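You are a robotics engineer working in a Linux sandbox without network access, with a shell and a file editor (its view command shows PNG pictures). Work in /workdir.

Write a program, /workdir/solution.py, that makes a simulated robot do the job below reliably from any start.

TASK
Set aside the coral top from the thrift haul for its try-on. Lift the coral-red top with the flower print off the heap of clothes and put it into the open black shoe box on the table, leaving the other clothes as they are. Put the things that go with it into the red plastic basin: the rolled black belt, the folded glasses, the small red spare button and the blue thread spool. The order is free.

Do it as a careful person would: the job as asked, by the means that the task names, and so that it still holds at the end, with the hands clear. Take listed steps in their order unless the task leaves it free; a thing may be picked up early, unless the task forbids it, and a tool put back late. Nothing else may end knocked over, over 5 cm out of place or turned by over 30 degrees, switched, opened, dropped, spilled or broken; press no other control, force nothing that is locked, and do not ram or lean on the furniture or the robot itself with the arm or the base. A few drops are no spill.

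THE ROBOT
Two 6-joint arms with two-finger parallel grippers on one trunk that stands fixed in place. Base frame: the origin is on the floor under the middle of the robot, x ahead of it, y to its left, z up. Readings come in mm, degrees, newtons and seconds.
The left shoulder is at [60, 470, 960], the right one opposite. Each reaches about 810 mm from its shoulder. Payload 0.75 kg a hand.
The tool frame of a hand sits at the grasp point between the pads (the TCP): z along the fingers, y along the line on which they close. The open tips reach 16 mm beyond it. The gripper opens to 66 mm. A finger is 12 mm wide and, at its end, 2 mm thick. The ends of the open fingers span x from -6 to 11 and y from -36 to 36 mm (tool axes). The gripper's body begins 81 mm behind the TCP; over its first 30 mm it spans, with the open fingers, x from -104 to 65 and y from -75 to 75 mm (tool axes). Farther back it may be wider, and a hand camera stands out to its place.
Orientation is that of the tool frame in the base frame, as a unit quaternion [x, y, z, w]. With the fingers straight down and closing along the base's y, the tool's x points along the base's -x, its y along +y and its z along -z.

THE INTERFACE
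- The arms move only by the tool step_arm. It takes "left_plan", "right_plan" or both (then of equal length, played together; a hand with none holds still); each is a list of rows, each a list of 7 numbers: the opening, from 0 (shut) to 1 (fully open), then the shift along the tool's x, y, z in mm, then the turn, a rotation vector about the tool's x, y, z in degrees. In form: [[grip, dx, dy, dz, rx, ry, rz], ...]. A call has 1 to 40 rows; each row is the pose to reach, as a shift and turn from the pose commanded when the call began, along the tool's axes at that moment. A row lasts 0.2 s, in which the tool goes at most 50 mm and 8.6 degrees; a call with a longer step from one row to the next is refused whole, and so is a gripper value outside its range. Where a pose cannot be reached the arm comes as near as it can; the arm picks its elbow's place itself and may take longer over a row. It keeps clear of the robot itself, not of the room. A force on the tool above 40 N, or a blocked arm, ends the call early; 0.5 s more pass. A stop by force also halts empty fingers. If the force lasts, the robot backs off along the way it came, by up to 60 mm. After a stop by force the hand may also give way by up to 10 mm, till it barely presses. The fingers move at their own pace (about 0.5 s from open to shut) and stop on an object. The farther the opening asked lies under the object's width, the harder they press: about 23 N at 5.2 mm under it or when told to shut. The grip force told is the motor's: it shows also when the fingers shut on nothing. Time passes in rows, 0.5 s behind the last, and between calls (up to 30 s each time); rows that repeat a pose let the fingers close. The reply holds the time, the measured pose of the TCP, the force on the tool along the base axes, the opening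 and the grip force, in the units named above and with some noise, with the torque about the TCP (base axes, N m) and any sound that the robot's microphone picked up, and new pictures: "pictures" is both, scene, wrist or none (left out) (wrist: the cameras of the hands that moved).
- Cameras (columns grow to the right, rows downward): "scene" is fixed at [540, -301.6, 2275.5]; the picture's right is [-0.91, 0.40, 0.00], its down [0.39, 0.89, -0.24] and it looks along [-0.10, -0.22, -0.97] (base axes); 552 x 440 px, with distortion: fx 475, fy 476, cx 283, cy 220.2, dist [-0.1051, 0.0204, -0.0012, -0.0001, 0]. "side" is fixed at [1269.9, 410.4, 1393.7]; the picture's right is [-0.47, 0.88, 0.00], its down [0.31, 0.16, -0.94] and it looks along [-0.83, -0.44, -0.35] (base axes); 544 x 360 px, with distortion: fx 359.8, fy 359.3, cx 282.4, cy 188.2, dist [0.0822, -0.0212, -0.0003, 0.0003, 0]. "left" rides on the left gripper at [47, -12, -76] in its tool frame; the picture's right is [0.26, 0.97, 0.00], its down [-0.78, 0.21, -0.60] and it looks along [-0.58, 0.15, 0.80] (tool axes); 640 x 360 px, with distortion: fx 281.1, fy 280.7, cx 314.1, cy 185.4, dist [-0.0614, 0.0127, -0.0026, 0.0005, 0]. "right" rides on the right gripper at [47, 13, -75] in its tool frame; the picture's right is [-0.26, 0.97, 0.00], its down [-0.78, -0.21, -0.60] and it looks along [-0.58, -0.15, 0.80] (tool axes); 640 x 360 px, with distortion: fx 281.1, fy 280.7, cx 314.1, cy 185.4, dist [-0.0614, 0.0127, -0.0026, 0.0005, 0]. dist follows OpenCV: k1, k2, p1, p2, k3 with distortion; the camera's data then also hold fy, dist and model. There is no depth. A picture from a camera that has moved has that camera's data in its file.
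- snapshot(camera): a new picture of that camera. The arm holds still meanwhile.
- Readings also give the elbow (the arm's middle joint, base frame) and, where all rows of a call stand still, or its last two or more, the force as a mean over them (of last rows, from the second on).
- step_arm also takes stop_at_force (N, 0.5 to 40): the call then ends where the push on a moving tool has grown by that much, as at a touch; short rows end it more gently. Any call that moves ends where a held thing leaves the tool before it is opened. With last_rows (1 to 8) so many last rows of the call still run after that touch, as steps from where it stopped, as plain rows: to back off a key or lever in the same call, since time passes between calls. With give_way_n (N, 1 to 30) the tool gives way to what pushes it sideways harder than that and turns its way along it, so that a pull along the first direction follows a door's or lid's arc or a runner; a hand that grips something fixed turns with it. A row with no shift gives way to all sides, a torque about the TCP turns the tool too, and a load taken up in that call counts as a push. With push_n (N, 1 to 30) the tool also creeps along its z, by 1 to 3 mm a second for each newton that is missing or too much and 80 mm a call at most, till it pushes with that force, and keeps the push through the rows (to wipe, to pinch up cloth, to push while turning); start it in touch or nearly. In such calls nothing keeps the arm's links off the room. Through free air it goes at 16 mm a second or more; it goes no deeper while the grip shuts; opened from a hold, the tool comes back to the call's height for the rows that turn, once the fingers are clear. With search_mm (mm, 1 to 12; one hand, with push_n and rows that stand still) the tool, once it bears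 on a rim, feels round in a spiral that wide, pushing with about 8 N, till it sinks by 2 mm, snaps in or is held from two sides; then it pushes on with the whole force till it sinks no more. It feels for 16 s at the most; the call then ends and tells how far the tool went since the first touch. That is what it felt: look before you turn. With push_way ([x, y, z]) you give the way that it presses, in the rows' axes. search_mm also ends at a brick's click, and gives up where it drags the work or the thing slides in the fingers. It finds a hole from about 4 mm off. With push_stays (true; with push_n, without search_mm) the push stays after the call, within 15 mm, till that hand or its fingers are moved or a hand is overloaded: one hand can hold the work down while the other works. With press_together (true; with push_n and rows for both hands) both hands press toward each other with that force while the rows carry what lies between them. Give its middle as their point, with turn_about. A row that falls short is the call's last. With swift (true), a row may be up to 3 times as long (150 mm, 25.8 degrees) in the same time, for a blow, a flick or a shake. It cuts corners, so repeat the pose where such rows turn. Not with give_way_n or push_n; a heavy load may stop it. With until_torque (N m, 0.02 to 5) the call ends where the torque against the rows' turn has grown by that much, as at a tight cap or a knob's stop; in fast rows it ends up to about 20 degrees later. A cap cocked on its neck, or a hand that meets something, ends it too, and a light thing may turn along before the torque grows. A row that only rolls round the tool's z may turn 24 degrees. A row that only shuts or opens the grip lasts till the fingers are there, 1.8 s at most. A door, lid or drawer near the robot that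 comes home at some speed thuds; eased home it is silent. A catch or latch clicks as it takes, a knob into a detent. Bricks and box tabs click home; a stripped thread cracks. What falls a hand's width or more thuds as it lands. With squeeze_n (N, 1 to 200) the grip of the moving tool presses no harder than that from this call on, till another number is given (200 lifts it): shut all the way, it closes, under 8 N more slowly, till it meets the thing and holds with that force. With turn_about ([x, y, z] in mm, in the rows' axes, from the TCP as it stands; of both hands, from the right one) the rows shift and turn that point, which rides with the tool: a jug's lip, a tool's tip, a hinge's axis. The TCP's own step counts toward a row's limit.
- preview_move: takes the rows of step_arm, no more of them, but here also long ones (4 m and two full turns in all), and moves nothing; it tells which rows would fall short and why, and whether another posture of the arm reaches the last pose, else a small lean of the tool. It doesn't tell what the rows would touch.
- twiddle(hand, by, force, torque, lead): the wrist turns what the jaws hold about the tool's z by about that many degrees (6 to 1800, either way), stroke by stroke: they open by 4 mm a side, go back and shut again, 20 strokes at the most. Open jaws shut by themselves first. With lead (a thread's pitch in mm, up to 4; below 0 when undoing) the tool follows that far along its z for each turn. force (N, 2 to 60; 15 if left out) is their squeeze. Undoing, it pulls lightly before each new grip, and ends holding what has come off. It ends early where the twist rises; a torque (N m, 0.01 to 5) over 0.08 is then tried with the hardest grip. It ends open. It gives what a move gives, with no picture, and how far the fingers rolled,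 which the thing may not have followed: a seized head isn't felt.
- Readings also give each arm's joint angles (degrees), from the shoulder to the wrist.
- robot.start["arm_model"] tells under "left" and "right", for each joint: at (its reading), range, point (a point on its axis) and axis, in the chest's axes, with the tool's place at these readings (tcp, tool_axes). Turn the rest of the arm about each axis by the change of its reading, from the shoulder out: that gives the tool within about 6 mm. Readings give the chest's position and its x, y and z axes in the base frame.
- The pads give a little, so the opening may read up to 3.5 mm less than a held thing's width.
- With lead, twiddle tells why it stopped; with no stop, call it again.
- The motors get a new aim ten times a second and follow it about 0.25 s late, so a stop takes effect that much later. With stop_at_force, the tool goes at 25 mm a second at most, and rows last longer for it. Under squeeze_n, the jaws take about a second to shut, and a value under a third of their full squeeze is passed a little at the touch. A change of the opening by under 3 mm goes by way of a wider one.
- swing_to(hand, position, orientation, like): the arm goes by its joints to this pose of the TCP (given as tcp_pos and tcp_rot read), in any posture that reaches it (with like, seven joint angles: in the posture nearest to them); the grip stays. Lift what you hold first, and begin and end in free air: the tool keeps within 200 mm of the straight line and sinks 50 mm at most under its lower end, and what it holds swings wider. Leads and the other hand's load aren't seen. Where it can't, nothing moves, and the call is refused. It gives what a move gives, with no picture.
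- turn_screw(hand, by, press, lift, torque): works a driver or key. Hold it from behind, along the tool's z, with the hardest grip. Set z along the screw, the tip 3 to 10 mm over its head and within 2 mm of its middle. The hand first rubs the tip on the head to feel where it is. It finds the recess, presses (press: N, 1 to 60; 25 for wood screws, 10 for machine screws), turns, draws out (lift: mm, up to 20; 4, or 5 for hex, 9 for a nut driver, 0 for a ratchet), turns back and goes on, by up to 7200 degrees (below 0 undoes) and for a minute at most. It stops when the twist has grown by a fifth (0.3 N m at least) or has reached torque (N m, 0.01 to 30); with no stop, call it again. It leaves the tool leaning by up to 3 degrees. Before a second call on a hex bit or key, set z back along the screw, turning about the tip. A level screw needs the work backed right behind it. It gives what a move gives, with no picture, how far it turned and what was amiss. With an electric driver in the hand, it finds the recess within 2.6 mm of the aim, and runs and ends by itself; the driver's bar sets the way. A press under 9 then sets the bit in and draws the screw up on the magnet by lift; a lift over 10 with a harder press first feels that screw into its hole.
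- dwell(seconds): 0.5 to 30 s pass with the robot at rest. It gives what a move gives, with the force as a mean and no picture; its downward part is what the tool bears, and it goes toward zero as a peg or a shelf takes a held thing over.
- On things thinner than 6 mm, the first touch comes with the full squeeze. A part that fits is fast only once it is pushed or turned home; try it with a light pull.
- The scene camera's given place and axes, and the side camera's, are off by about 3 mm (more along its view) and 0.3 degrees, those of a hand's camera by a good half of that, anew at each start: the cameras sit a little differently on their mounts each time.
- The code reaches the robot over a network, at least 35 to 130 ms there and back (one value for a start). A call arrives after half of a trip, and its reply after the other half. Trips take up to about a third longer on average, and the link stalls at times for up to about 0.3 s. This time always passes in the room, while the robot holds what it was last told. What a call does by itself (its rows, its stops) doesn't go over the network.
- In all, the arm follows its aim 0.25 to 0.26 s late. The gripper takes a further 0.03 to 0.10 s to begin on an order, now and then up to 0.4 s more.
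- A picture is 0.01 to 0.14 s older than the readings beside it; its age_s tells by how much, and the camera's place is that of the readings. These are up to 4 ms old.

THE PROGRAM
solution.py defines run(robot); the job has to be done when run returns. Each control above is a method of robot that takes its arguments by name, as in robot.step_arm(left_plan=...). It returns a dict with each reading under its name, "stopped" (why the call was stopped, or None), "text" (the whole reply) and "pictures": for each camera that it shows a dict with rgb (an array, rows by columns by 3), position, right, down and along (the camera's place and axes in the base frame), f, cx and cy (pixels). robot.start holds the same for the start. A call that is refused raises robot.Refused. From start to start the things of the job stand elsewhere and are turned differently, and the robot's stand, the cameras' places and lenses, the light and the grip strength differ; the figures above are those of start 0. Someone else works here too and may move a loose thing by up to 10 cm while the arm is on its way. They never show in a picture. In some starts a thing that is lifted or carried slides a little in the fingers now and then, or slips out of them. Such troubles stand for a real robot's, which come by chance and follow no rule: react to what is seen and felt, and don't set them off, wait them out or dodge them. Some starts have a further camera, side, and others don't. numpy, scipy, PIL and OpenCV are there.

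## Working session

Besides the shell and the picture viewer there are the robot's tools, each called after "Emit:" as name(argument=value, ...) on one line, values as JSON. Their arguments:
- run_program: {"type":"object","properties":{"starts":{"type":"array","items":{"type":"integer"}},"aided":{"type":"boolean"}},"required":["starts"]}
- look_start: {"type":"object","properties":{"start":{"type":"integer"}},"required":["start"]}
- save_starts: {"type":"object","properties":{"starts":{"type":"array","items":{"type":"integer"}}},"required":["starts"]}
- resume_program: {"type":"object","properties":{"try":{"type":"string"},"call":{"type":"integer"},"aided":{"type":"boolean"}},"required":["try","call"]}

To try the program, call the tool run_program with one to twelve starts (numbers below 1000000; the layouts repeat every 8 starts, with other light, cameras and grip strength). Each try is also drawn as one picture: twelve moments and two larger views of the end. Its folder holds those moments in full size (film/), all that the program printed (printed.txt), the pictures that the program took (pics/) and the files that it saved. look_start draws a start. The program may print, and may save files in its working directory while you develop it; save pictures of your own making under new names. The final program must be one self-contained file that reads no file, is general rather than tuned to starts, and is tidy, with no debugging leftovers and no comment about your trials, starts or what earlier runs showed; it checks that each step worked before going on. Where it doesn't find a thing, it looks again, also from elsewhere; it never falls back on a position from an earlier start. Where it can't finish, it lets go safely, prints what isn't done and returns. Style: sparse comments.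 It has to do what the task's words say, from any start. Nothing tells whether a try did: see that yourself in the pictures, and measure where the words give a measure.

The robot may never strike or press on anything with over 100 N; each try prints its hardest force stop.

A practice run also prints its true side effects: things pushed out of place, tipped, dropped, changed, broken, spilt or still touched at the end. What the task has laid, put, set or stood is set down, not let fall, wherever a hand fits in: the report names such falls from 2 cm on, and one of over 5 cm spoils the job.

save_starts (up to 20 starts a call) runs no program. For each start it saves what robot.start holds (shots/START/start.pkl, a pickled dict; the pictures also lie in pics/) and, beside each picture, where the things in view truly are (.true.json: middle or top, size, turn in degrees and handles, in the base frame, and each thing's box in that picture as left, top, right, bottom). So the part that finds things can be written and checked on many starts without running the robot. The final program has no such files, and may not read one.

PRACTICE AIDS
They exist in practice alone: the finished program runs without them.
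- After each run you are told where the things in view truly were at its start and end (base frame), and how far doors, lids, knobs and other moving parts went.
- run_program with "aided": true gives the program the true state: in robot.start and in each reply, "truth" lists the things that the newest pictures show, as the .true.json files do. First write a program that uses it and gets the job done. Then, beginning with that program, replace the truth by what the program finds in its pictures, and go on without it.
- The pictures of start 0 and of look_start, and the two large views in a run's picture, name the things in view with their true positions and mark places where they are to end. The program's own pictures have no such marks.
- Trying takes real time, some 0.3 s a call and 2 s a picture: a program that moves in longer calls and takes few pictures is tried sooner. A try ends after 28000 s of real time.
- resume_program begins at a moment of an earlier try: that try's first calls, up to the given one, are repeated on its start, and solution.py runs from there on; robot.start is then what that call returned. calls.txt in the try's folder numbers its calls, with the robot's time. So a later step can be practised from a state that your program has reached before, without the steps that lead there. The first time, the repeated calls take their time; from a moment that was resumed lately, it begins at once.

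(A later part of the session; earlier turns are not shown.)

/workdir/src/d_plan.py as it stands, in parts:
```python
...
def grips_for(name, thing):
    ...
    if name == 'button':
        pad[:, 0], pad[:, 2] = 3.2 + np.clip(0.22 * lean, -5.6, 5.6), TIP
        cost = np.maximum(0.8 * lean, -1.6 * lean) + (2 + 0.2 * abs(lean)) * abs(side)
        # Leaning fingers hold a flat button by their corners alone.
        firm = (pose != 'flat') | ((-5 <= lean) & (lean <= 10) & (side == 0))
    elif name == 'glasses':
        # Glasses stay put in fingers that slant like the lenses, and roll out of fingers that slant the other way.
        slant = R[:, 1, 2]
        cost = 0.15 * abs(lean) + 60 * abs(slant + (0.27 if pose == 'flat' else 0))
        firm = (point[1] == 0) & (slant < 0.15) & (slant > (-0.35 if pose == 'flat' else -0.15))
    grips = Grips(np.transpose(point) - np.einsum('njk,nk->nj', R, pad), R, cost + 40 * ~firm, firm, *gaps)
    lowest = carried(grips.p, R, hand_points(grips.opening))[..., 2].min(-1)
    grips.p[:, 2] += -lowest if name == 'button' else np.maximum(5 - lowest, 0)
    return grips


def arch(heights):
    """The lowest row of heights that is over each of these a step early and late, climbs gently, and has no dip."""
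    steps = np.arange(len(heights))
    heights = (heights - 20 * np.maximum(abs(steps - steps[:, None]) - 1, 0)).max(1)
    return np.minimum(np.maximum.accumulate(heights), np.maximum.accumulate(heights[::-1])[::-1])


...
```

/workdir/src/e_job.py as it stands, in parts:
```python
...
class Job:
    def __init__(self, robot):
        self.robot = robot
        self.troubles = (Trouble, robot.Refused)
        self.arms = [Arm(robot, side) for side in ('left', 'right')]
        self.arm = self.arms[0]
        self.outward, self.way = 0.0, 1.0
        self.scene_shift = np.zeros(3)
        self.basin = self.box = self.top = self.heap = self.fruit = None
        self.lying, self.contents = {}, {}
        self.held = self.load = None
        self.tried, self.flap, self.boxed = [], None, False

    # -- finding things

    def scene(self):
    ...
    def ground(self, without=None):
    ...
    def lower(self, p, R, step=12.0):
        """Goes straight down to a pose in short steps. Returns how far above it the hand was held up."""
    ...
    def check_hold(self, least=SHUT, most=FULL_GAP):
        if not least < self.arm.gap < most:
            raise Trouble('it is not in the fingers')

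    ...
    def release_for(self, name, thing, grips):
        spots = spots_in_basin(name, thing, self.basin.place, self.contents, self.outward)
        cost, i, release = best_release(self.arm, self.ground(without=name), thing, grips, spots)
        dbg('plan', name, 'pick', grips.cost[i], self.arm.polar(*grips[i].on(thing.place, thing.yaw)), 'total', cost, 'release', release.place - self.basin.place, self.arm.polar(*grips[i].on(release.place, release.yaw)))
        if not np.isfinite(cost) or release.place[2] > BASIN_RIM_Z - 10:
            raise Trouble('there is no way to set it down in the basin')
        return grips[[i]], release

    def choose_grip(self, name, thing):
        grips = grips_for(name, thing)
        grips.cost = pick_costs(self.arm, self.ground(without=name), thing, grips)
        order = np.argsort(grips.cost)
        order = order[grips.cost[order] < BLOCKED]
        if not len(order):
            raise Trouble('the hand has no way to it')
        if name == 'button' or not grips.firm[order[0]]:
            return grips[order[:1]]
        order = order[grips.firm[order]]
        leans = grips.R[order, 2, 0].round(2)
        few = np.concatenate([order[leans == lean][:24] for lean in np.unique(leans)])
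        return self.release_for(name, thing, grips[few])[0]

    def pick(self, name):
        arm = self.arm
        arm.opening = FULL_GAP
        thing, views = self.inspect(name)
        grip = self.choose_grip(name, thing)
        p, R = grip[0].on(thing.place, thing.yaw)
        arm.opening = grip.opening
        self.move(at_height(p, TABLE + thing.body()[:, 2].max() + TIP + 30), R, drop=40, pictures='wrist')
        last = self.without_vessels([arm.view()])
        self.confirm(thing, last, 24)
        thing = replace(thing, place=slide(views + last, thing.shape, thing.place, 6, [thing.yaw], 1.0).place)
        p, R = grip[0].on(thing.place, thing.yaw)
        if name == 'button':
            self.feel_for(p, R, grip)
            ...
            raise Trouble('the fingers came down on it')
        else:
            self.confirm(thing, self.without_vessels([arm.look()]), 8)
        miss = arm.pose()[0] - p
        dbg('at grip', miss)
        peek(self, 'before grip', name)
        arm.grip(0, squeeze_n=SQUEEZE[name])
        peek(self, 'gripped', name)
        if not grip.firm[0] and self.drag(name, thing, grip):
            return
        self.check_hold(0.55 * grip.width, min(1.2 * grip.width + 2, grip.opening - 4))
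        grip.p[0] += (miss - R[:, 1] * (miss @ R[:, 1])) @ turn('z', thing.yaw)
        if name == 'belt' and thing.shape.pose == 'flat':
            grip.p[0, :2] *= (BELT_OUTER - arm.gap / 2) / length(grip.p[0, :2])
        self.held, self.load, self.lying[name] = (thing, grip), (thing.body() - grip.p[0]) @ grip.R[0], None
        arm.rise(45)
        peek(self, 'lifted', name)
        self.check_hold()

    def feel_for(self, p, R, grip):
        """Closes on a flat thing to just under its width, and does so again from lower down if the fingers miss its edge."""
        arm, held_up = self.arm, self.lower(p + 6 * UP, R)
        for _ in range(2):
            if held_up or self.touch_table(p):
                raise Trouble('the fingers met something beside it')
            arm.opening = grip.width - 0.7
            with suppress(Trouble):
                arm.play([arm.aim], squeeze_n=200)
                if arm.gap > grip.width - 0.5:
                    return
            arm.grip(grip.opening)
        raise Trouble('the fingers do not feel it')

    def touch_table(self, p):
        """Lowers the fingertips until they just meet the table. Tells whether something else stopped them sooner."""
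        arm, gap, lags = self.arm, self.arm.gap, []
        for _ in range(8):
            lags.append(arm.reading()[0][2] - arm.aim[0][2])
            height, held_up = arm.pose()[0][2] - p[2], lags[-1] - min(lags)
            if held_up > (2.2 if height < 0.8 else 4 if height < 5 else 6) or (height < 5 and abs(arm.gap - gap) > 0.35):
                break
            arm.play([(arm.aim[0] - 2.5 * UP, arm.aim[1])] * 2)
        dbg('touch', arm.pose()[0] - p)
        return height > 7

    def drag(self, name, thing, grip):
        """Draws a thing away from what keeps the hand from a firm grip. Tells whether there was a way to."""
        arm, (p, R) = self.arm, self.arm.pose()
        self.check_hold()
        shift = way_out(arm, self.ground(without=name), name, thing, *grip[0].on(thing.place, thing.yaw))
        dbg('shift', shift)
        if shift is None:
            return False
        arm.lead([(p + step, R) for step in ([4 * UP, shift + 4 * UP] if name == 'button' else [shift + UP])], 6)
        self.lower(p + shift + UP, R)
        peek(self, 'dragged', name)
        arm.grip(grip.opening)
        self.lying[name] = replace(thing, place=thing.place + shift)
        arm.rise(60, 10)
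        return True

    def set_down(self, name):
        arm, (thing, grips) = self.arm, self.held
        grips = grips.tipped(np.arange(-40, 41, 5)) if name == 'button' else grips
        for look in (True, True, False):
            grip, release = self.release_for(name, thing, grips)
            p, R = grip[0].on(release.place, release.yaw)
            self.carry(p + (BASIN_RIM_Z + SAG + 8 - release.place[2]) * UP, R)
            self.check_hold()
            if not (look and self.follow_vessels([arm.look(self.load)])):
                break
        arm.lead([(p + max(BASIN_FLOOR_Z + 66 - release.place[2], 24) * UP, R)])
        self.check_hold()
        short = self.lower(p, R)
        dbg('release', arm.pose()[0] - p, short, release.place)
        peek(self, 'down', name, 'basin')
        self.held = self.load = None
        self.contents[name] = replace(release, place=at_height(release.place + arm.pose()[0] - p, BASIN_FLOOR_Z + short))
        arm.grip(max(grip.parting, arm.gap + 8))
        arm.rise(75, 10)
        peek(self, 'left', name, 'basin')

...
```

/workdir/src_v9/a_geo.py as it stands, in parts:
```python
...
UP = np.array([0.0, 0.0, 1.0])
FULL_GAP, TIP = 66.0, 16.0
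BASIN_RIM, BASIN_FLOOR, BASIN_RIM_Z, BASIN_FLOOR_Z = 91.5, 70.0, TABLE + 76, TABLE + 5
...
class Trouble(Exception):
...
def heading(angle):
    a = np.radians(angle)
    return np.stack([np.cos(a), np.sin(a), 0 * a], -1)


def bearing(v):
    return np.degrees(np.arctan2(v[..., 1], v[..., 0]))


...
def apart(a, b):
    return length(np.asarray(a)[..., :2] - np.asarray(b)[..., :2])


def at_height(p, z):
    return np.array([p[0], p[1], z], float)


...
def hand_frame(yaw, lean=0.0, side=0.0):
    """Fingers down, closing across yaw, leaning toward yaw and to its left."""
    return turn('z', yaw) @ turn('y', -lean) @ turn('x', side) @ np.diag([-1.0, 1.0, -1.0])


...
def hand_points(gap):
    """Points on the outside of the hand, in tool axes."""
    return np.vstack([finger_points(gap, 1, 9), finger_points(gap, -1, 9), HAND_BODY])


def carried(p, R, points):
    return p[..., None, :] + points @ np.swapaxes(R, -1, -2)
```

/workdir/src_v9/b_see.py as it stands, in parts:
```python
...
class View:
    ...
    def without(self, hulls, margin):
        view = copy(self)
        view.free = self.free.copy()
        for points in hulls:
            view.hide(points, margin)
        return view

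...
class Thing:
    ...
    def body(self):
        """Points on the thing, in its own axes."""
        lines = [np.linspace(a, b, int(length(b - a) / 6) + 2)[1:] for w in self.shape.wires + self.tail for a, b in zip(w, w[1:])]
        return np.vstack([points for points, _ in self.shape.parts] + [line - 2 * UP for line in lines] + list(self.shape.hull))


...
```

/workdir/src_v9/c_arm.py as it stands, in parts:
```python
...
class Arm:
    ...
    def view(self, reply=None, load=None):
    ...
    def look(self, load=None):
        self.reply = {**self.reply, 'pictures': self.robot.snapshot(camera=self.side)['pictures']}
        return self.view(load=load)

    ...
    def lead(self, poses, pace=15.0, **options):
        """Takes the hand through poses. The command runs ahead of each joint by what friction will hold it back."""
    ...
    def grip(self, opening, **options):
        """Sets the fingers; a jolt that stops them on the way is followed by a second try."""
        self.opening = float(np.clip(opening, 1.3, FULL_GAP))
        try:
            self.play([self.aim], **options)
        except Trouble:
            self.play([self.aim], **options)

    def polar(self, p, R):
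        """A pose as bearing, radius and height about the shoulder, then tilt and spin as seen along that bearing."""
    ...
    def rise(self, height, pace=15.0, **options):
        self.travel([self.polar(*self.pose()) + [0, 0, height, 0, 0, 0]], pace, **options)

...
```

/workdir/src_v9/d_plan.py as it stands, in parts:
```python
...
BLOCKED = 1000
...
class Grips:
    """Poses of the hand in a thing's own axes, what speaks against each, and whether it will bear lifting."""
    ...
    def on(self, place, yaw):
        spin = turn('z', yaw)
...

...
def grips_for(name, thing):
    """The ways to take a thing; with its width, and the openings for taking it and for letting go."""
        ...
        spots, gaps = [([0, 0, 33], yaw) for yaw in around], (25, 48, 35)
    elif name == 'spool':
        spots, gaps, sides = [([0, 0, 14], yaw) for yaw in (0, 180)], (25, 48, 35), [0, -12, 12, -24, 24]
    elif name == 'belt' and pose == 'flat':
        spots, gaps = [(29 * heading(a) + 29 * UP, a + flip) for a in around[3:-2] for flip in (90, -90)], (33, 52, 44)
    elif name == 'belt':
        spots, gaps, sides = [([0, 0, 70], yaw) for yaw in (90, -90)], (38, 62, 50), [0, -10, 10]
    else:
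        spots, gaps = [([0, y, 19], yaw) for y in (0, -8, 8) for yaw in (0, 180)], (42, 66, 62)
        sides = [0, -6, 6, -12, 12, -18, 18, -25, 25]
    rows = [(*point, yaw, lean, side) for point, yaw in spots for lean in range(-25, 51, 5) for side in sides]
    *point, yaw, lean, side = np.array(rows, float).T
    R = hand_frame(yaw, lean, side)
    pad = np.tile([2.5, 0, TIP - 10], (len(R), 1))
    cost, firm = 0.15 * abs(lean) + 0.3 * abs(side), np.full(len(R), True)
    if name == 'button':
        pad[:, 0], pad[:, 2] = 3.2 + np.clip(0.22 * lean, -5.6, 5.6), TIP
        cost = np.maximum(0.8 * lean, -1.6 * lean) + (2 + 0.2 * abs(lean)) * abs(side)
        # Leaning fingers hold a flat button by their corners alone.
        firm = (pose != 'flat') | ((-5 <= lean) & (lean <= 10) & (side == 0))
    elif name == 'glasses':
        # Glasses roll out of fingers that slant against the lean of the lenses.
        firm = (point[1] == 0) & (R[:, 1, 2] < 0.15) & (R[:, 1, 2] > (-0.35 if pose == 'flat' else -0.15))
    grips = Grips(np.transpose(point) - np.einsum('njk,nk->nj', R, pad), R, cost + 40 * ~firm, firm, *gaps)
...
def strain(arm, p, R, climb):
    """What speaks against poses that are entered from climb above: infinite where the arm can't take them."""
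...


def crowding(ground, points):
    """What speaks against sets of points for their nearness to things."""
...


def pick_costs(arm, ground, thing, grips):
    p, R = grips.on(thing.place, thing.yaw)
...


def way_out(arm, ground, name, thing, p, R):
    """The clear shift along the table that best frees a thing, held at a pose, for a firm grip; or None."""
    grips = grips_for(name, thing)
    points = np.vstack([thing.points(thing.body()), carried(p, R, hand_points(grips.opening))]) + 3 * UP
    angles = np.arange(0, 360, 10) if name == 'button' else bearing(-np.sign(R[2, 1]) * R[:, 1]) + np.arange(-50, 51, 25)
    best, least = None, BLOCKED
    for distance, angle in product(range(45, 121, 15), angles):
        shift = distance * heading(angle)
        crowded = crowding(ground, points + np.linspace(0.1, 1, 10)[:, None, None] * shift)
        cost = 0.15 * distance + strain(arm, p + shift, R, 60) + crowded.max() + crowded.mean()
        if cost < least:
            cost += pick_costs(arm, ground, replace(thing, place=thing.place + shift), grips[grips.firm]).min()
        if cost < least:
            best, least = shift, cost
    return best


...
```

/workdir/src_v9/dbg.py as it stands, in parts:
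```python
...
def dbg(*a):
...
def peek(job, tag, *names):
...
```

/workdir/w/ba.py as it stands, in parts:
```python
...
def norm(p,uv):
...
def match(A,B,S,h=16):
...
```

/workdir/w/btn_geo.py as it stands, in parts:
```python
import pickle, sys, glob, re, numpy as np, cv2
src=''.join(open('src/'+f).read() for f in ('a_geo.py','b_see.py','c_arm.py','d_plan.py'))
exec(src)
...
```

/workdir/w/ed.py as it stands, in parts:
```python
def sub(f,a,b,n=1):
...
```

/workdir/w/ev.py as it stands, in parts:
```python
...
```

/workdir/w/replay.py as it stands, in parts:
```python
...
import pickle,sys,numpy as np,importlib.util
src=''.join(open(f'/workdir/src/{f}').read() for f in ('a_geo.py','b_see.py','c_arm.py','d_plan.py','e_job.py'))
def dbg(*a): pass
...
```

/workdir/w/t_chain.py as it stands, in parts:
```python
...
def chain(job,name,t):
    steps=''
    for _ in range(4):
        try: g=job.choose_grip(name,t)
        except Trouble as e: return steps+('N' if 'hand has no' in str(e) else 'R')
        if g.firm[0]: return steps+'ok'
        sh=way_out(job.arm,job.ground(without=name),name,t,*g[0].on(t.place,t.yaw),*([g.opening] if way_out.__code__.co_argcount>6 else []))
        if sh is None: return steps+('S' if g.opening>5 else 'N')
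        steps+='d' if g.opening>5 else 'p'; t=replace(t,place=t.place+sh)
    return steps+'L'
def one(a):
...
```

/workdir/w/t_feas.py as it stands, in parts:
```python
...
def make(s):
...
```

```bash
cd /workdir && cat > w/moves.py <<'E'
import re,glob,numpy as np
num=lambda s:np.array([float(x) for x in re.findall(r'-?\d+\.?\d*',s)][:2])
n=0
for f in sorted(glob.glob('/workdir/runs/0*/out.txt')):
    run=f.split('/')[-2]
    if int(run[:3])<18: continue
    pos={}; ev=[]; cur=None; ok=False
    for l in open(f):
        m=re.match(r'spot (\w+) \(array\(\[(.*?)\]',l)
        if m and m.group(1) not in pos: pos[m.group(1)]=num(m.group(2)); ok=True
        m=re.match(r'inspect (\w+) \[(.*?)\] \S+ \w+ (\S+)',l)
        if m and float(m.group(3))>0.4:
            cur=m.group(1); p=num(m.group(2))
            if cur in pos and np.linalg.norm(p-pos[cur])>20: ev.append(f'{cur} {pos[cur].round()}->{p.round()} {np.linalg.norm(p-pos[cur]):.0f}')
            pos[cur]=p
        m=re.match(r'shift \[(.*?)\]',l)
        if m: pos[cur]=pos[cur]+num(m.group(1))
    n+=ok
    if ev: print(run,int(run.split('start')[1])%8,*ev)
print(n)
E
python3 w/moves.py
```

```text
018_start11 3 belt [399. 760.]->[432. 769.] 34
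018_start14 6 spool [593. 744.]->[593. 802.] 57
018_start15 7 belt [ 567. -426.]->[ 602. -362.] 73 glasses [ 465. -530.]->[ 504. -494.] 52
018_start20 4 button [534. 631.]->[593. 572.] 84 spool [640. 703.]->[663. 617.] 89 spool [656. 611.]->[530. 650.] 132 spool [530. 650.]->[657. 614.] 132 spool [659. 612.]->[518. 662.] 150 spool [518. 662.]->[659. 622.] 147
019_start27 3 belt [402. 759.]->[446. 794.] 56
021_start36 4 belt [444. 710.]->[488. 670.] 60
021_start38 6 spool [590. 745.]->[657. 748.] 66
021_start39 7 glasses [ 463. -530.]->[ 496. -501.] 44
021_start40 0 belt [ 602. -362.]->[ 690. -344.] 89
021_start47 7 glasses [ 463. -530.]->[ 496. -501.] 44
021_start48 0 glasses [ 540. -524.]->[ 594. -585.] 82
021_start56 0 glasses [ 540. -523.]->[ 500. -477.] 62
023_start32 0 button [ 658. -654.]->[ 655. -602.] 52
025_start3 3 glasses [374. 610.]->[316. 668.] 82
025_start40 0 spool [ 673. -585.]->[ 761. -542.] 98
025_start7 7 glasses [ 505. -514.]->[ 470. -524.] 36
026_start201 1 spool [691. 719.]->[630. 732.] 62
026_start206 6 glasses [392. 559.]->[489. 572.] 98
026_start207 7 glasses [ 505. -514.]->[ 473. -525.] 34
026_start208 0 spool [ 671. -583.]->[ 577. -588.] 95
026_start215 7 glasses [ 505. -514.]->[ 469. -525.] 37
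027_start215 7 glasses [ 504. -517.]->[ 543. -480.] 54
027_start223 7 button [ 627. -604.]->[ 712. -572.] 90
027_start224 0 glasses [ 540. -524.]->[ 581. -454.] 81
028_start205 5 belt [ 679. -401.]->[ 729. -410.] 51
028_start215 7 button [ 629. -605.]->[ 676. -688.] 95
028_start247 7 button [ 627. -605.]->[ 653. -667.] 67
95
```

```bash
cd /workdir && cp -r src src_v10 && cat w/ed.py && python3 - <<'E'
import sys; sys.path.insert(0,'w'); from ed import sub
sub('d_plan.py','''def arch(heights):''','''def fingertips(height):
    """The ways to set the shut fingertips on the middle of a flat thing."""
    yaw, lean, side = np.array(list(product(range(0, 360, 15), range(-25, 66, 5), range(-40, 41, 8)))).T
    R = hand_frame(yaw, lean, side)
    corners = np.array(list(product((-3.5, 8.5), (-3, 3), [TIP]))) @ np.swapaxes(R, 1, 2)
    share = np.exp(-corners[..., 2:])
    p = height * UP - (share * corners).sum(1) / share.sum(1)
    return Grips(p, R, 0.3 * (abs(lean) + abs(side)), np.full(len(R), False), 0, 1.3, 1.3)


def arch(heights):''')
sub('d_plan.py','''def way_out(arm, ground, name, thing, p, R):
    """The clear shift along the table that best frees a thing, held at a pose, for a firm grip; or None."""
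    grips = grips_for(name, thing)
    points = np.vstack([thing.points(thing.body()), carried(p, R, hand_points(grips.opening))]) + 3 * UP
    angles = np.arange(0, 360, 10) if name == 'button' else bearing(-np.sign(R[2, 1]) * R[:, 1]) + np.arange(-50, 51, 25)
''','''def clear_ones(arm, ground, thing, grips):
    """The grips that the hand can get to, the best first."""
    costs = pick_costs(arm, ground, thing, grips)
    return replace(grips, cost=costs)[np.argsort(costs)[:(costs < BLOCKED).sum()]]


def way_out(arm, ground, name, thing, grip):
    """The clear shift along the table that best frees a thing, held by a weak grip, for a firm one; or None."""
    grips, (p, R) = grips_for(name, thing), grip.on(thing.place, thing.yaw)
    points = np.vstack([thing.points(thing.body()), carried(p, R, hand_points(grip.opening))]) + 3 * UP
    angles = bearing(-np.sign(R[2, 1]) * R[:, 1]) + np.arange(-50, 51, 25) if name == 'glasses' else np.arange(0, 360, 10)
''')
sub('d_plan.py','''    for distance, angle in product(range(45, 121, 15), angles):''','''    for distance, angle in product(range(45, 151, 15), angles):''')
sub('d_plan.py','''for lean in range(-25, 51, 5) for side in sides]''','''for lean in range(-25, 71, 5) for side in sides]''')
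sub('d_plan.py','''np.full(len(R), True)
    if name == 'button':''','''lean < 50
    if name == 'button':''')
sub('d_plan.py','''        spots, gaps = [([0, y, 19], yaw) for y in (0, -8, 8) for yaw in (0, 180)], (42, 66, 62)
        sides = [0, -6, 6, -12, 12, -18, 18, -25, 25]''','''        spots, gaps = [([0, y, 19], yaw) for y in (0, -8, 8, -14, 14) for yaw in (0, 180)], (42, 66, 62)
        sides = [0, -6, 6, -12, 12, -18, 18, -25, 25, -30, 30]''')
sub('d_plan.py','''        cost = 0.15 * abs(lean) + 60 * abs(slant + (0.27 if pose == 'flat' else 0))
        firm = (point[1] == 0)''','''        cost = 0.15 * abs(lean) + 60 * abs(slant + (0.27 if pose == 'flat' else 0)) + 30 * (abs(point[1]) > 8)
        firm &= (point[1] == 0)''')
sub('e_job.py','''        grips = grips_for(name, thing)
        grips.cost = pick_costs(self.arm, self.ground(without=name), thing, grips)
        order = np.argsort(grips.cost)
        order = order[grips.cost[order] < BLOCKED]
        if not len(order):
            raise Trouble('the hand has no way to it')
        if name == 'button' or not grips.firm[order[0]]:
            return grips[order[:1]]
        order = order[grips.firm[order]]
        leans = grips.R[order, 2, 0].round(2)
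        few = np.concatenate([order[leans == lean][:24] for lean in np.unique(leans)])
        return self.release_for(name, thing, grips[few])[0]
''','''        """The best grip; and if it is a weak one, the shift that frees the thing for a firm one, or None."""
        scene = self.arm, self.ground(without=name)
        grips = clear_ones(*scene, thing, grips_for(name, thing))
        if not grips.firm[:1].any():
            for weak in [grips[:1]] + [clear_ones(*scene, thing, fingertips(4))[:12:4]] * (name == 'button'):
                for i in range(len(weak.p)):
                    shift = way_out(*scene, name, thing, weak[i])
                    if shift is not None:
                        return weak[[i]], shift
        if not len(grips.p):
            raise Trouble('the hand has no way to it')
        if name == 'button' or not grips.firm[0]:
            return grips[:1], None
        grips = grips[grips.firm]
        leans = grips.R[:, 2, 0].round(2)
        few = np.concatenate([np.flatnonzero(leans == lean)[:24] for lean in np.unique(leans)])
        return self.release_for(name, thing, grips[few])[0], None
''')
E
cd w && python3 - <<'E'
s=open('t_chain.py').read()
a=s.index("        try: g=job"); b=s.index("    return steps+'L'")
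s=s[:a]+'''        try: g,sh=job.choose_grip(name,t)
        except Trouble as e: return steps+('N' if 'hand has no' in str(e) else 'R')
        if g.firm[0]: return steps+'ok'
        if sh is None: return steps+'S'
        steps+='d' if g.opening>5 else 'p'; t=replace(t,place=t.place+sh)
'''+s[b:]
open('t_chain.py','w').write(s)
E
time python3 t_chain.py 30 button spool glasses
```

```text
def sub(f,a,b,n=1):
    f='/workdir/src/'+f; s=open(f).read(); assert s.count(a)==n,(f,a,s.count(a)); open(f,'w').write(s.replace(a,b))
0 button N 1 (754,-679|725,192); S 2 (735,-699|713,168) (734,-687|708,171); dok 10; ok 9; pok 8
9 button ok 30
10 button ok 30
3 button dok 7; ok 23
12 button dok 1; ok 29
5 button dok 7; ok 23
14 button dok 5; ok 24; pok 1
7 button dok 15; ok 15
0 spool ok 30
9 spool N 4 (774,721|757,280) (774,738|763,296) (784,707|762,274) (771,752|765,307); dok 1; ok 25
10 spool ok 30
3 spool N 2 (686,774|696,130) (709,808|732,168); dok 3; ok 25
12 spool ok 30
5 spool ok 30
14 spool ok 30
7 spool ok 30
0 glasses ok 30
9 glasses dok 7; ok 23
10 glasses dok 5; ok 25
3 glasses ok 30
12 glasses dok 5; ok 25
5 glasses ok 30
14 glasses dok 6; ok 24
7 glasses dok 5; ok 25
real	2m18.252s
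user	4m10.286s
sys	0m21.481s
```

```bash
cd /workdir && python3 - <<'E'
import sys; sys.path.insert(0,'w'); from ed import sub
sub('e_job.py','''        grip = self.choose_grip(name, thing)
''','''        grip, shift = self.choose_grip(name, thing)
        dbg('chosen', name, grip.cost, grip.firm, grip.opening, arm.polar(*grip[0].on(thing.place, thing.yaw)), shift)
''')
sub('e_job.py','''        if name == 'button':
            self.feel_for(p, R, grip)
''','''        if not grip.width:
            self.lower(p + 6 * UP, R)
            if self.touch_down(p):
                raise Trouble('the fingers met something beside it')
            return self.drag(name, thing, grip, shift, -14)
        if name == 'button':
            self.feel_for(p, R, grip)
''')
sub('e_job.py','''        if not grip.firm[0] and self.drag(name, thing, grip):
            return
''','''        if shift is not None:
            self.check_hold()
            return self.drag(name, thing, grip, shift, 4 if name == 'button' else 1)
''')
sub('e_job.py','''            if held_up or self.touch_table(p):''','''            if held_up or self.touch_down(p):''')
sub('e_job.py','''    def touch_table(self, p):
        """Lowers the fingertips until they just meet the table. Tells whether something else stopped them sooner."""''','''    def touch_down(self, p):
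        """Lowers the fingertips until they just meet something. Tells whether that was sooner than expected."""''')
s=open('src/e_job.py').read()
a=s.index('    def drag(self'); b=s.index('    def set_down(')
sub('e_job.py',s[a:b],'''    def drag(self, name, thing, grip, shift, lift):
        """Draws a thing away from what keeps the hand from a firm grip; with a lift below zero, by pressing on it."""
        arm, (p, R) = self.arm, self.arm.pose()
        arm.lead([(p + step + lift * UP, R) for step in [0 * shift] * (abs(lift) > 2) + [shift]], 6)
        self.lower(p + shift + UP, R)
        peek(self, 'dragged', name)
        arm.grip(grip.opening)
        self.lying[name] = replace(thing, place=thing.place + shift)
        arm.rise(60, 10)
        peek(self, 'risen', name)

    def let_go(self, opening, load):
        """Opens and draws the fingers out a little. A thing that clings to one of them is set down again."""
        arm, pose = self.arm, self.arm.pose()
        arm.grip(opening)
        for _ in range(4):
            before, (p, R) = arm.look(), arm.pose()
            arm.rise(24, 8, pictures='wrist')
            shows = before.free > before.without([p + load @ R.T], 0).free
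            likeness = np.corrcoef([view.rgb[shows].mean(-1) for view in (before, arm.view())])[0, 1]
            dbg('likeness', likeness, arm.pose()[0] - p, shows.sum())
            if not likeness > 0.9:
                break
            self.lower(*pose)
            self.robot.dwell(seconds=3)
        arm.rise(55, 10)

''')
sub('e_job.py','''        self.held = self.load = None
        self.contents[name] = replace(release, place=at_height(release.place + arm.pose()[0] - p, BASIN_FLOOR_Z + short))
        arm.grip(max(grip.parting, arm.gap + 8))
        arm.rise(75, 10)
''','''        self.held, self.load, load = None, None, self.load
        self.contents[name] = replace(release, place=at_height(release.place + arm.pose()[0] - p, BASIN_FLOOR_Z + short))
        self.let_go(max(grip.parting, arm.gap + 8), load)
''')
E
cat > src/var.py <<'E'
VARIANTS = {}
Job.fill_box = lambda self: None
E
./build.sh a_geo.py b_see.py c_arm.py d_plan.py e_job.py dbg.py var.py; cd w; python3 - <<'E'
from t_feas import *
for s in (0,7,5,14):
    job=make(s); t=job.lying['button']
    for d in ([0,0,0],[2,2,0],[-2,2,0],[2,-2,0]):
        t0=time.time(); t2=replace(t,place=t.place+d); g,sh=job.choose_grip('button',t2); print(s,d,g.cost,g.firm,g.opening,job.arm.polar(*g[0].on(t2.place,t2.yaw)),sh,round(time.time()-t0,1))
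job=make(7)
for pl in ([676.8,-687.1,760],[652.6,-666.6,760]):
    t2=replace(job.lying['button'],place=np.array(pl)); g,sh=job.choose_grip('button',t2); print(pl,g.cost,g.firm,g.opening,job.arm.polar(*g[0].on(t2.place,t2.yaw)),sh)
E
```

```text
built
0 [0, 0, 0] [90.2] [False] 33 [-17.  626.2 778.1 -27.  -13.1 -64. ] [-98.7  35.9   0. ] 0.6
0 [2, 2, 0] [10.2] [False] 1.3 [-16.5 626.2 779.9  -5.3 -15.1  70.5] [-38.6  46.    0. ] 0.8
0 [-2, 2, 0] [89.8] [False] 33 [-16.9 623.7 778.1 -27.  -13.1 -64.1] [-56.4  20.5   0. ] 0.5
0 [2, -2, 0] [12.6] [False] 1.3 [-17.  626.9 779.9  -9.8 -13.6  71.7] [-38.6  46.    0. ] 0.8
7 [0, 0, 0] [68.] [False] 33 [-15.8 619.3 778.1 -22.9 -10.1 -66.2] [-34.5  28.9   0. ] 0.6
7 [2, 2, 0] [67.1] [False] 33 [-15.5 620.8 778.1 -22.  -11.9 -61.5] [-34.5  28.9   0. ] 0.6
7 [-2, 2, 0] [66.6] [False] 33 [-15.6 617.  778.1 -21.9 -12.  -61.4] [-34.5  28.9   0. ] 0.6
7 [2, -2, 0] [68.7] [False] 33 [-15.9 621.8 778.1 -22.9 -10.1 -66.1] [-34.5  28.9   0. ] 0.6
5 [0, 0, 0] [60.6] [False] 33 [-17.6 485.  777.9 -19.9   1.9 -95.4] [28.9 34.5  0. ] 0.5
5 [2, 2, 0] [60.5] [False] 33 [-17.3 486.5 777.9 -20.    0.2 -90.7] [28.9 34.5  0. ] 0.5
5 [-2, 2, 0] [60.6] [False] 33 [-17.4 482.5 777.9 -19.9   1.9 -95.6] [38.6 46.   0. ] 0.6
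5 [2, -2, 0] [64.5] [False] 33 [-17.7 487.7 778.1 -25.    0.1 -90.3] [28.9 34.5  0. ] 0.5
14 [0, 0, 0] [4.1] [ True] 33 [ 13.6 540.7 776.    0.   -0.  -74.6] None 0.1
14 [2, 2, 0] [4.1] [ True] 33 [ 13.8 543.1 776.    0.   -0.  -74.8] None 0.1
14 [-2, 2, 0] [1.7] [ True] 33 [ 14.5 537.8 776.    0.   -0.   99.5] None 0.1
14 [2, -2, 0] [4.4] [ True] 33 [ 13.4 541.6 776.    0.   -0.  -84.4] None 0.1
[676.8, -687.1, 760] [32.8] [False] 1.3 [ -19.3  647.6  781.1  -33.3  -21.8 -105.4] [-57.9  68.9   0. ]
[652.6, -666.6, 760] [22.5] [False] 1.3 [-17.6 621.6 778.1 -32.5 -23.3  35.6] [-30.  52.   0.]
```

```bash
cd /workdir && cat > src/var.py <<'E'
VARIANTS = {}
Job.fill_box = lambda self: None
SMALL = ('button', 'belt')
_choose = Job.choose_grip
_N = [0]
def _choose2(self, name, thing):
    if name == 'button' and _N[0] < 3 and self.arm.side == 'left':
        rng = np.random.default_rng(int(abs(thing.place[0]) * 100))
        scene = self.arm, self.ground(without=name)
        tips = clear_ones(*scene, thing, fingertips(4))
        _N[0] += 1
        for i in rng.permutation(len(tips.p) // 2)[:20]:
            p, R = tips[i].on(thing.place, thing.yaw)
            pts = np.vstack([thing.points(thing.body()), carried(p, R, hand_points(1.3))]) + 3 * UP
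            shift = 60 * heading(rng.uniform(0, 360))
            if crowding(scene[1], pts + np.linspace(0.1, 1, 10)[:, None, None] * shift).max() < 10 and strain(self.arm, p + shift, R, 60) < 5 and apart(p + shift, self.arm.shoulder) < 640:
                return tips[[i]], shift
    return _choose(self, name, thing)
Job.choose_grip = _choose2
E
./build.sh a_geo.py b_see.py c_arm.py d_plan.py e_job.py dbg.py var.py
```

```text
built
```

Emit:
run_program(starts=[215,247,232,248,251,252], aided=true)

```text
start 215: the program ran to its end; ended at 154 s after 100 calls; force stops 0; side effects: none; picture: runs/029_start215/film.png
truly, at the start (base frame, mm): rolled belt middle [582.0, -432.0, 779.0], turned -24.0 degrees; red plastic basin middle [573.0, -743.0, 798.0], turned -135.0 degrees; folded glasses middle [460.0, -530.0, 781.0], turned 136.0 degrees; button middle [655.0, -637.0, 762.0], turned 33.0 degrees; thread spool middle [664.0, -520.0, 781.0], turned 166.0 degrees; coral print fleece top middle [44.0, -1079.0, 850.0], its own corners (two of the hem, then the upper outer ends) [[209.0, -1053.0, 842.0], [213.0, -1072.0, 830.0], [159.0, -1101.0, 851.0], [155.0, -1085.0, 853.0]], the middle of its top edge [48.0, -1196.0, 816.0], 33% lying open; shoe box middle [334.0, -714.0, 820.0], turned -136.0 degrees
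truly, at the end (base frame, mm): rolled belt middle [585.0, -726.0, 783.0], turned -33.0 degrees; red plastic basin middle [572.0, -742.0, 798.0], turned -135.0 degrees; folded glasses middle [460.0, -530.0, 781.0], turned 136.0 degrees; button middle [601.0, -769.0, 766.0], turned -57.0 degrees; thread spool middle [669.0, -543.0, 774.0], turned -167.0 degrees; coral print fleece top middle [44.0, -1079.0, 850.0], its own corners (two of the hem, then the upper outer ends) [[209.0, -1053.0, 842.0], [213.0, -1072.0, 830.0], [159.0, -1101.0, 851.0], [155.0, -1085.0, 853.0]], the middle of its top edge [48.0, -1196.0, 816.0], 33% lying open; shoe box middle [334.0, -714.0, 820.0], turned -136.0 degrees
Not done: the top into the box.

start 247: the program ran to its end; ended at 166 s after 106 calls; force stops 0; side effects: none; picture: runs/029_start247/film.png
truly, at the start (base frame, mm): rolled belt middle [582.0, -432.0, 779.0], turned -24.0 degrees; red plastic basin middle [573.0, -743.0, 798.0], turned -135.0 degrees; folded glasses middle [460.0, -530.0, 781.0], turned 136.0 degrees; button middle [656.0, -637.0, 762.0], turned 33.0 degrees; thread spool middle [664.0, -520.0, 781.0], turned 166.0 degrees; coral print fleece top middle [44.0, -1079.0, 850.0], its own corners (two of the hem, then the upper outer ends) [[209.0, -1053.0, 842.0], [213.0, -1072.0, 830.0], [159.0, -1101.0, 851.0], [155.0, -1085.0, 853.0]], the middle of its top edge [48.0, -1196.0, 816.0], 33% lying open; shoe box middle [335.0, -714.0, 820.0], turned -136.0 degrees
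truly, at the end (base frame, mm): rolled belt middle [594.0, -736.0, 785.0], turned -69.0 degrees; red plastic basin middle [575.0, -741.0, 798.0], turned -136.0 degrees; folded glasses middle [460.0, -530.0, 781.0], turned 136.0 degrees; button middle [610.0, -721.0, 766.0], turned 2.0 degrees; thread spool middle [664.0, -520.0, 781.0], turned 166.0 degrees; coral print fleece top middle [44.0, -1079.0, 850.0], its own corners (two of the hem, then the upper outer ends) [[209.0, -1053.0, 842.0], [213.0, -1072.0, 830.0], [159.0, -1101.0, 851.0], [155.0, -1085.0, 853.0]], the middle of its top edge [48.0, -1196.0, 816.0], 33% lying open; shoe box middle [335.0, -714.0, 820.0], turned -136.0 degrees
Not done: the top into the box.

start 232: the program ran to its end; ended at 177 s after 105 calls; force stops 0; side effects: none; picture: runs/029_start232/film.png
truly, at the start (base frame, mm): rolled belt middle [618.0, -369.0, 779.0], turned -38.0 degrees; red plastic basin middle [573.0, -743.0, 798.0], turned -135.0 degrees; folded glasses middle [542.0, -523.0, 781.0], turned -128.0 degrees; button middle [659.0, -653.0, 762.0], turned 99.0 degrees; thread spool middle [674.0, -583.0, 781.0], turned -72.0 degrees; coral print fleece top middle [44.0, -1079.0, 850.0], its own corners (two of the hem, then the upper outer ends) [[209.0, -1053.0, 842.0], [213.0, -1072.0, 830.0], [159.0, -1101.0, 851.0], [155.0, -1085.0, 853.0]], the middle of its top edge [48.0, -1196.0, 816.0], 33% lying open; shoe box middle [334.0, -714.0, 820.0], turned -136.0 degrees
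truly, at the end (base frame, mm): rolled belt middle [590.0, -736.0, 783.0], turned -63.0 degrees; red plastic basin middle [573.0, -743.0, 798.0], turned -135.0 degrees; folded glasses middle [542.0, -523.0, 781.0], turned -128.0 degrees; button middle [573.0, -782.0, 766.0], turned -26.0 degrees; thread spool middle [639.0, -599.0, 774.0], turned -20.0 degrees; coral print fleece top middle [44.0, -1079.0, 850.0], its own corners (two of the hem, then the upper outer ends) [[209.0, -1053.0, 842.0], [213.0, -1072.0, 830.0], [159.0, -1101.0, 851.0], [155.0, -1085.0, 853.0]], the middle of its top edge [48.0, -1196.0, 816.0], 33% lying open; shoe box middle [334.0, -714.0, 820.0], turned -136.0 degrees
Not done: the top into the box.

start 248: the program ran to its end; ended at 169 s after 107 calls; force stops 0; side effects: none; picture: runs/029_start248/film.png
truly, at the start (base frame, mm): rolled belt middle [618.0, -369.0, 779.0], turned -38.0 degrees; red plastic basin middle [573.0, -743.0, 798.0], turned -135.0 degrees; folded glasses middle [542.0, -523.0, 781.0], turned -128.0 degrees; button middle [659.0, -653.0, 762.0], turned 99.0 degrees; thread spool middle [674.0, -583.0, 781.0], turned -72.0 degrees; coral print fleece top middle [44.0, -1079.0, 850.0], its own corners (two of the hem, then the upper outer ends) [[209.0, -1053.0, 842.0], [213.0, -1072.0, 830.0], [159.0, -1101.0, 851.0], [155.0, -1085.0, 853.0]], the middle of its top edge [48.0, -1196.0, 816.0], 33% lying open; shoe box middle [335.0, -714.0, 820.0], turned -136.0 degrees
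truly, at the end (base frame, mm): rolled belt middle [552.0, -747.0, 784.0], turned 108.0 degrees; red plastic basin middle [573.0, -743.0, 798.0], turned -135.0 degrees; folded glasses middle [542.0, -523.0, 781.0], turned -128.0 degrees; button middle [571.0, -781.0, 766.0], turned -24.0 degrees; thread spool middle [651.0, -553.0, 781.0], turned -58.0 degrees; coral print fleece top middle [44.0, -1079.0, 850.0], its own corners (two of the hem, then the upper outer ends) [[209.0, -1053.0, 842.0], [213.0, -1072.0, 830.0], [159.0, -1101.0, 851.0], [155.0, -1085.0, 853.0]], the middle of its top edge [48.0, -1196.0, 816.0], 33% lying open; shoe box middle [335.0, -714.0, 820.0], turned -136.0 degrees
Not done: the top into the box.

start 251: the program ran to its end; ended at 196 s after 127 calls; force stops 0; side effects: none; picture: runs/029_start251/film.png
truly, at the start (base frame, mm): rolled belt middle [418.0, 770.0, 779.0], turned 33.0 degrees; red plastic basin middle [672.0, 644.0, 798.0], turned -45.0 degrees; folded glasses middle [378.0, 612.0, 781.0], turned -66.0 degrees; button middle [540.0, 591.0, 762.0], turned 20.0 degrees; thread spool middle [610.0, 820.0, 781.0], turned 63.0 degrees; coral print fleece top middle [1008.0, 114.0, 850.0], its own corners (two of the hem, then the upper outer ends) [[982.0, 280.0, 842.0], [1001.0, 283.0, 830.0], [1030.0, 230.0, 851.0], [1015.0, 226.0, 853.0]], the middle of its top edge [1125.0, 119.0, 816.0], 33% lying open; shoe box middle [643.0, 405.0, 820.0], turned -46.0 degrees
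truly, at the end (base frame, mm): rolled belt middle [684.0, 630.0, 783.0], turned 48.0 degrees; red plastic basin middle [670.0, 643.0, 798.0], turned -45.0 degrees; folded glasses middle [378.0, 612.0, 781.0], turned -66.0 degrees; button middle [690.0, 672.0, 766.0], turned 38.0 degrees; thread spool middle [610.0, 820.0, 781.0], turned 63.0 degrees; coral print fleece top middle [1008.0, 114.0, 850.0], its own corners (two of the hem, then the upper outer ends) [[982.0, 280.0, 842.0], [1001.0, 283.0, 830.0], [1030.0, 230.0, 851.0], [1015.0, 226.0, 853.0]], the middle of its top edge [1125.0, 119.0, 816.0], 33% lying open; shoe box middle [643.0, 405.0, 820.0], turned -46.0 degrees
Not done: the top into the box.

start 252: the program ran to its end; ended at 211 s after 136 calls; force stops 0; side effects: none; picture: runs/029_start252/film.png
truly, at the start (base frame, mm): rolled belt middle [443.0, 727.0, 779.0], turned 94.0 degrees; red plastic basin middle [630.0, 480.0, 798.0], turned -90.0 degrees; folded glasses middle [400.0, 560.0, 781.0], turned 0.0 degrees; button middle [535.0, 629.0, 762.0], turned 142.0 degrees; thread spool middle [641.0, 704.0, 781.0], turned 20.0 degrees; coral print fleece top middle [494.0, -132.0, 850.0], its own corners (two of the hem, then the upper outer ends) [[592.0, 3.0, 842.0], [608.0, -8.0, 830.0], [591.0, -66.0, 851.0], [577.0, -58.0, 853.0]], the middle of its top edge [580.0, -212.0, 816.0], 33% lying open; shoe box middle [441.0, 332.0, 820.0], turned -91.0 degrees; white sleeveless blouse middle [466.0, -179.0, 778.0], its own corners (two of the hem, then the upper outer ends) [[645.0, 10.0, 761.0], [286.0, -31.0, 719.0], [313.0, -44.0, 784.0], [596.0, -19.0, 771.0]], the middle of its top edge [453.0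, -56.0, 789.0], 56% lying open; navy vest top middle [456.0, -160.0, 772.0], its own corners (two of the hem, then the upper outer ends) [[274.0, -237.0, 684.0], [593.0, -330.0, 709.0], [557.0, -329.0, 762.0], [283.0, -231.0, 746.0]], the middle of its top edge [422.0, -262.0, 770.0], 58% lying open; taupe knitted tank middle [514.0, -127.0, 804.0], its own corners (two of the hem, then the upper outer ends) [[403.0, -258.0, 780.0], [411.0, -269.0, 794.0], [460.0, -238.0, 804.0], [448.0, -227.0, 807.0]], the middle of its top edge [590.0, -209.0, 823.0], 34% lying open; denim shorts middle [484.0, -105.0, 822.0], its own corners (two of the hem, then the upper outer ends) [[339.0, -230.0, 790.0], [334.0, -226.0, 791.0], [432.0, 26.0, 805.0], [434.0, 26.0, 799.0]], the middle of its top edge [596.0, 20.0, 801.0], 51% lying open; yellow halter top middle [386.0, -74.0, 792.0], its own corners [[279.0, -43.0, 631.0], [275.0, -84.0, 631.0], [537.0, -214.0, 821.0], [557.0, 29.0, 844.0]], 99% lying open
truly, at the end (base frame, mm): rolled belt middle [641.0, 463.0, 785.0], turned 31.0 degrees; red plastic basin middle [630.0, 479.0, 798.0], turned -90.0 degrees; folded glasses middle [400.0, 560.0, 781.0], turned 0.0 degrees; button middle [651.0, 447.0, 766.0], turned 79.0 degrees; thread spool middle [644.0, 716.0, 781.0], turned 24.0 degrees; coral print fleece top middle [494.0, -132.0, 850.0], its own corners (two of the hem, then the upper outer ends) [[592.0, 3.0, 842.0], [608.0, -8.0, 830.0], [591.0, -66.0, 851.0], [577.0, -58.0, 853.0]], the middle of its top edge [580.0, -212.0, 816.0], 33% lying open; shoe box middle [441.0, 332.0, 820.0], turned -91.0 degrees; white sleeveless blouse middle [466.0, -179.0, 778.0], its own corners (two of the hem, then the upper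 outer ends) [[645.0, 10.0, 761.0], [286.0, -31.0, 719.0], [313.0, -44.0, 784.0], [596.0, -19.0, 771.0]], the middle of its top edge [453.0, -56.0, 789.0], 56% lying open; navy vest top middle [456.0, -160.0, 772.0], its own corners (two of the hem, then the upper outer ends) [[274.0, -237.0, 684.0], [593.0, -330.0, 709.0], [557.0, -329.0, 762.0], [283.0, -231.0, 746.0]], the middle of its top edge [422.0, -262.0, 770.0], 58% lying open; taupe knitted tank middle [514.0, -127.0, 804.0], its own corners (two of the hem, then the upper outer ends) [[403.0, -258.0, 780.0], [411.0, -269.0, 794.0], [460.0, -238.0, 804.0], [448.0, -227.0, 807.0]], the middle of its top edge [590.0, -209.0, 823.0], 34% lying open; denim shorts middle [484.0, -105.0, 822.0], its own corners (two of the hem, then the upper outer ends) [[339.0, -230.0, 790.0], [334.0, -226.0, 791.0], [432.0, 26.0, 805.0], [434.0, 26.0, 799.0]], the middle of its top edge [596.0, 20.0, 801.0], 51% lying open; yellow halter top middle [386.0, -74.0, 792.0], its own corners [[279.0, -43.0, 631.0], [275.0, -84.0, 631.0], [537.0, -214.0, 821.0], [557.0, 29.0, 844.0]], 99% lying open
Not done: the top into the box.
```

```bash
cd /workdir && python3 w/ev.py '029_start*' 'chosen button|inspect button|PEEK (dragged|risen)|^button:|likeness|PEEK left belt|^touch' 0 0 60
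```

```text
== 029_start215
inspect button [659 -634.7 760 ] 0 flat 0.83 2.0
chosen button [67.2] [False] 33 [-15.5 621.7 778.1 -22.6 -10.8 -64.5] [-34.5 28.9 0 ]
touch [-1.1 0.2 0.8]
 PEEK dragged button:[621, -607, 764] y33.0 t0 z[762.0, 766.0]
 PEEK risen button:[621, -607, 762] y33.0 t0 z[760.0, 764.0]
inspect button [624.1 -605.2 760 ] 0 flat 0.84 2.0
chosen button [2.2] [True] 33 [-13.2 581.4 776 0 -0 63.2] None
touch [-0.7 0.5 0.4]
likeness 0.16 [-0.6 -0.1 21.6] 2614
likeness 0.17 [0.4 0.6 21.6] 42200
 PEEK left belt:[585, -726, 783] y-33.0 t1 z[763.0, 802.0] basin:[572, -742, 798] y-135.0 t0 z[760.0, 836.0]
== 029_start232
inspect button [657.7 -655 760 ] 0 flat 0.81 2.0
chosen button [80.9] [False] 33 [-16.9 624.4 777.7 -37.1 -14.9 -68.1] [-38.6 46 0 ]
touch [-0.5 -0.8 4.4]
 PEEK dragged button:[623, -608, 770] y95.0 t1 z[768.0, 772.0]
 PEEK risen button:[623, -608, 762] y94.0 t0 z[760.0, 764.0]
inspect button [621.4 -609.6 760 ] 0 flat 0.84 2.0
chosen button [2.5] [True] 33 [-13.7 580.2 776 0 -0 58.7] None
touch [1.6 0.8 -0.1]
likeness 0.23 [-0.9 0.6 22.3] 2599
likeness 0.04 [-2.4 0.2 20.4] 45743
 PEEK left belt:[590, -736, 783] y-63.0 t1 z[763.0, 802.0] basin:[573, -743, 798] y-135.0 t0 z[760.0, 836.0]
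== 029_start247
inspect button [659.5 -634.3 760 ] 0 flat 0.83 2.0
chosen button [67.4] [False] 33 [-15.4 622 778.1 -22.6 -10.7 -64.6] [-34.5 28.9 0 ]
touch [0 0.9 1 ]
 PEEK dragged button:[624, -607, 765] y34.0 t3 z[762.0, 767.0]
 PEEK risen button:[625, -607, 762] y34.0 t0 z[760.0, 764.0]
inspect button [627.5 -604.7 760 ] 0 flat 0.86 2.0
chosen button [2.6] [True] 33 [-13.1 584.9 776 0 -0 58.1] None
touch [0.9 0.4 0.5]
likeness -0.12 [-0.2 -0.4 20.9] 2729
likeness 0.05 [-0.5 -0.2 21.2] 41819
 PEEK left belt:[594, -736, 785] y-69.0 t3 z[762.0, 807.0] basin:[575, -741, 798] y-136.0 t0 z[760.0, 836.0]
== 029_start248
inspect button [657.7 -654.1 760 ] 0 flat 0.83 2.0
chosen button [80.7] [False] 33 [-16.8 624.1 777.7 -37.1 -14.9 -68.2] [-38.6 46 0 ]
touch [2.2 0.3 4.6]
touch [3.4 0.3 0.4]
 PEEK dragged button:[626, -609, 772] y95.0 t1 z[770.0, 774.0]
 PEEK risen button:[627, -609, 762] y95.0 t0 z[760.0, 764.0]
inspect button [625.9 -609.8 760 ] 0 flat 0.84 2.0
chosen button [3] [True] 33 [-13.6 584.6 776 0 -0 58.6] None
touch [-0.6 0.8 -0.3]
likeness 0.26 [-1 -0.5 24 ] 2551
likeness 0.24 [0.3 0.5 24.5] 38316
 PEEK left belt:[552, -747, 784] y108.0 t2 z[762.0, 807.0] basin:[573, -743, 798] y-135.0 t0 z[760.0, 836.0]
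== 029_start251
inspect button [538.6 592.2 760 ] 0 flat 0.81 2.0
chosen button [10.3] [False] 1.3 [14.9 495.3 779.6 -23.2 -6.3 15.1] [-43.6 -41.2 0 ]
touch [1 0.1 -1.1]
 PEEK dragged button:[507, 553, 762] y21.0 t1 z[760.0, 764.0]
 PEEK risen button:[506, 551, 762] y21.0 t0 z[760.0, 764.0]
inspect button [504.9 551.8 760 ] 0 flat 0.80 2.0
chosen button [6.7] [False] 1.3 [10.2 453.8 781.9 -16.4 -11.4 -55.2] [-3.8 59.9 0 ]
touch [-1.3 -3 -0.6]
 PEEK dragged button:[514, 597, 762] y21.0 t0 z[760.0, 764.0]
 PEEK risen button:[509, 604, 762] y21.0 t0 z[760.0, 764.0]
inspect button [507 605.4 760 ] 0 flat 0.81 2.0
chosen button [9.9] [False] 1.3 [17.6 467.2 780 -14.6 -19.7 41.4] [3.6 59.9 0 ]
touch [3.2 0.1 -0.4]
 PEEK dragged button:[525, 652, 762] y21.0 t0 z[760.0, 764.0]
 PEEK risen button:[520, 659, 762] y21.0 t0 z[760.0, 764.0]
inspect button [517.3 660.3 760 ] 0 flat 0.81 2.0
chosen button [0] [True] 33 [22.6 498.6 776 0 -0 -7.6] None
touch [-1.8 0.1 -1.1]
likeness 0.06 [0.4 -0.1 21.9] 2636
likeness 0.13 [-0.9 -0.7 19.7] 42053
 PEEK left belt:[684, 630, 783] y48.0 t1 z[763.0, 802.0] basin:[670, 643, 798] y-45.0 t0 z[760.0, 836.0]
== 029_start252
inspect button [533.7 629.3 760 ] 0 flat 0.82 2.0
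chosen button [7] [False] 1.3 [18.8 500.6 780.2 -18.9 6.5 71.2] [-14.7 58.2 0 ]
touch [0.9 -1.2 -4.3]
 PEEK dragged button:[601, 632, 762] y137.0 t0 z[760.0, 764.0]
 PEEK risen button:[601, 632, 762] y137.0 t0 z[760.0, 764.0]
inspect button [599.4 633.3 760 ] 0 flat 0.70 0.45
inspect button [599.8 633.5 760 ] 0 flat 0.80 2.0
chosen button [11.5] [False] 1.3 [16.5 563.9 781.8 -2.9 -25.2 -43.7] [37.7 46.7 0 ]
touch [0.1 1.2 -0.3]
 PEEK dragged button:[649, 674, 762] y136.0 t0 z[760.0, 764.0]
 PEEK risen button:[646, 677, 762] y136.0 t0 z[760.0, 764.0]
inspect button [644.6 678.3 760 ] 0 flat 0.79 2.0
chosen button [8.6] [False] 1.3 [19.8 622.3 781.9 1.1 -21.5 23.8] [-59 -10.8 0 ]
touch [2.6 1 -0 ]
 PEEK dragged button:[597, 668, 762] y138.0 t0 z[760.0, 764.0]
 PEEK risen button:[593, 667, 762] y138.0 t0 z[760.0, 764.0]
inspect button [591.7 667.8 760 ] 0 flat 0.81 2.0
chosen button [1.1] [True] 33 [20.4 570.6 776 0 -0 -0.4] None
touch [-0.6 0.2 -0.3]
likeness -0.16 [0.9 0.2 22.9] 2641
likeness 0.14 [1.8 -1 24.6] 41878
 PEEK left belt:[641, 463, 785] y31.0 t3 z[762.0, 808.0] basin:[630, 479, 798] y-90.0 t0 z[760.0, 836.0]
```

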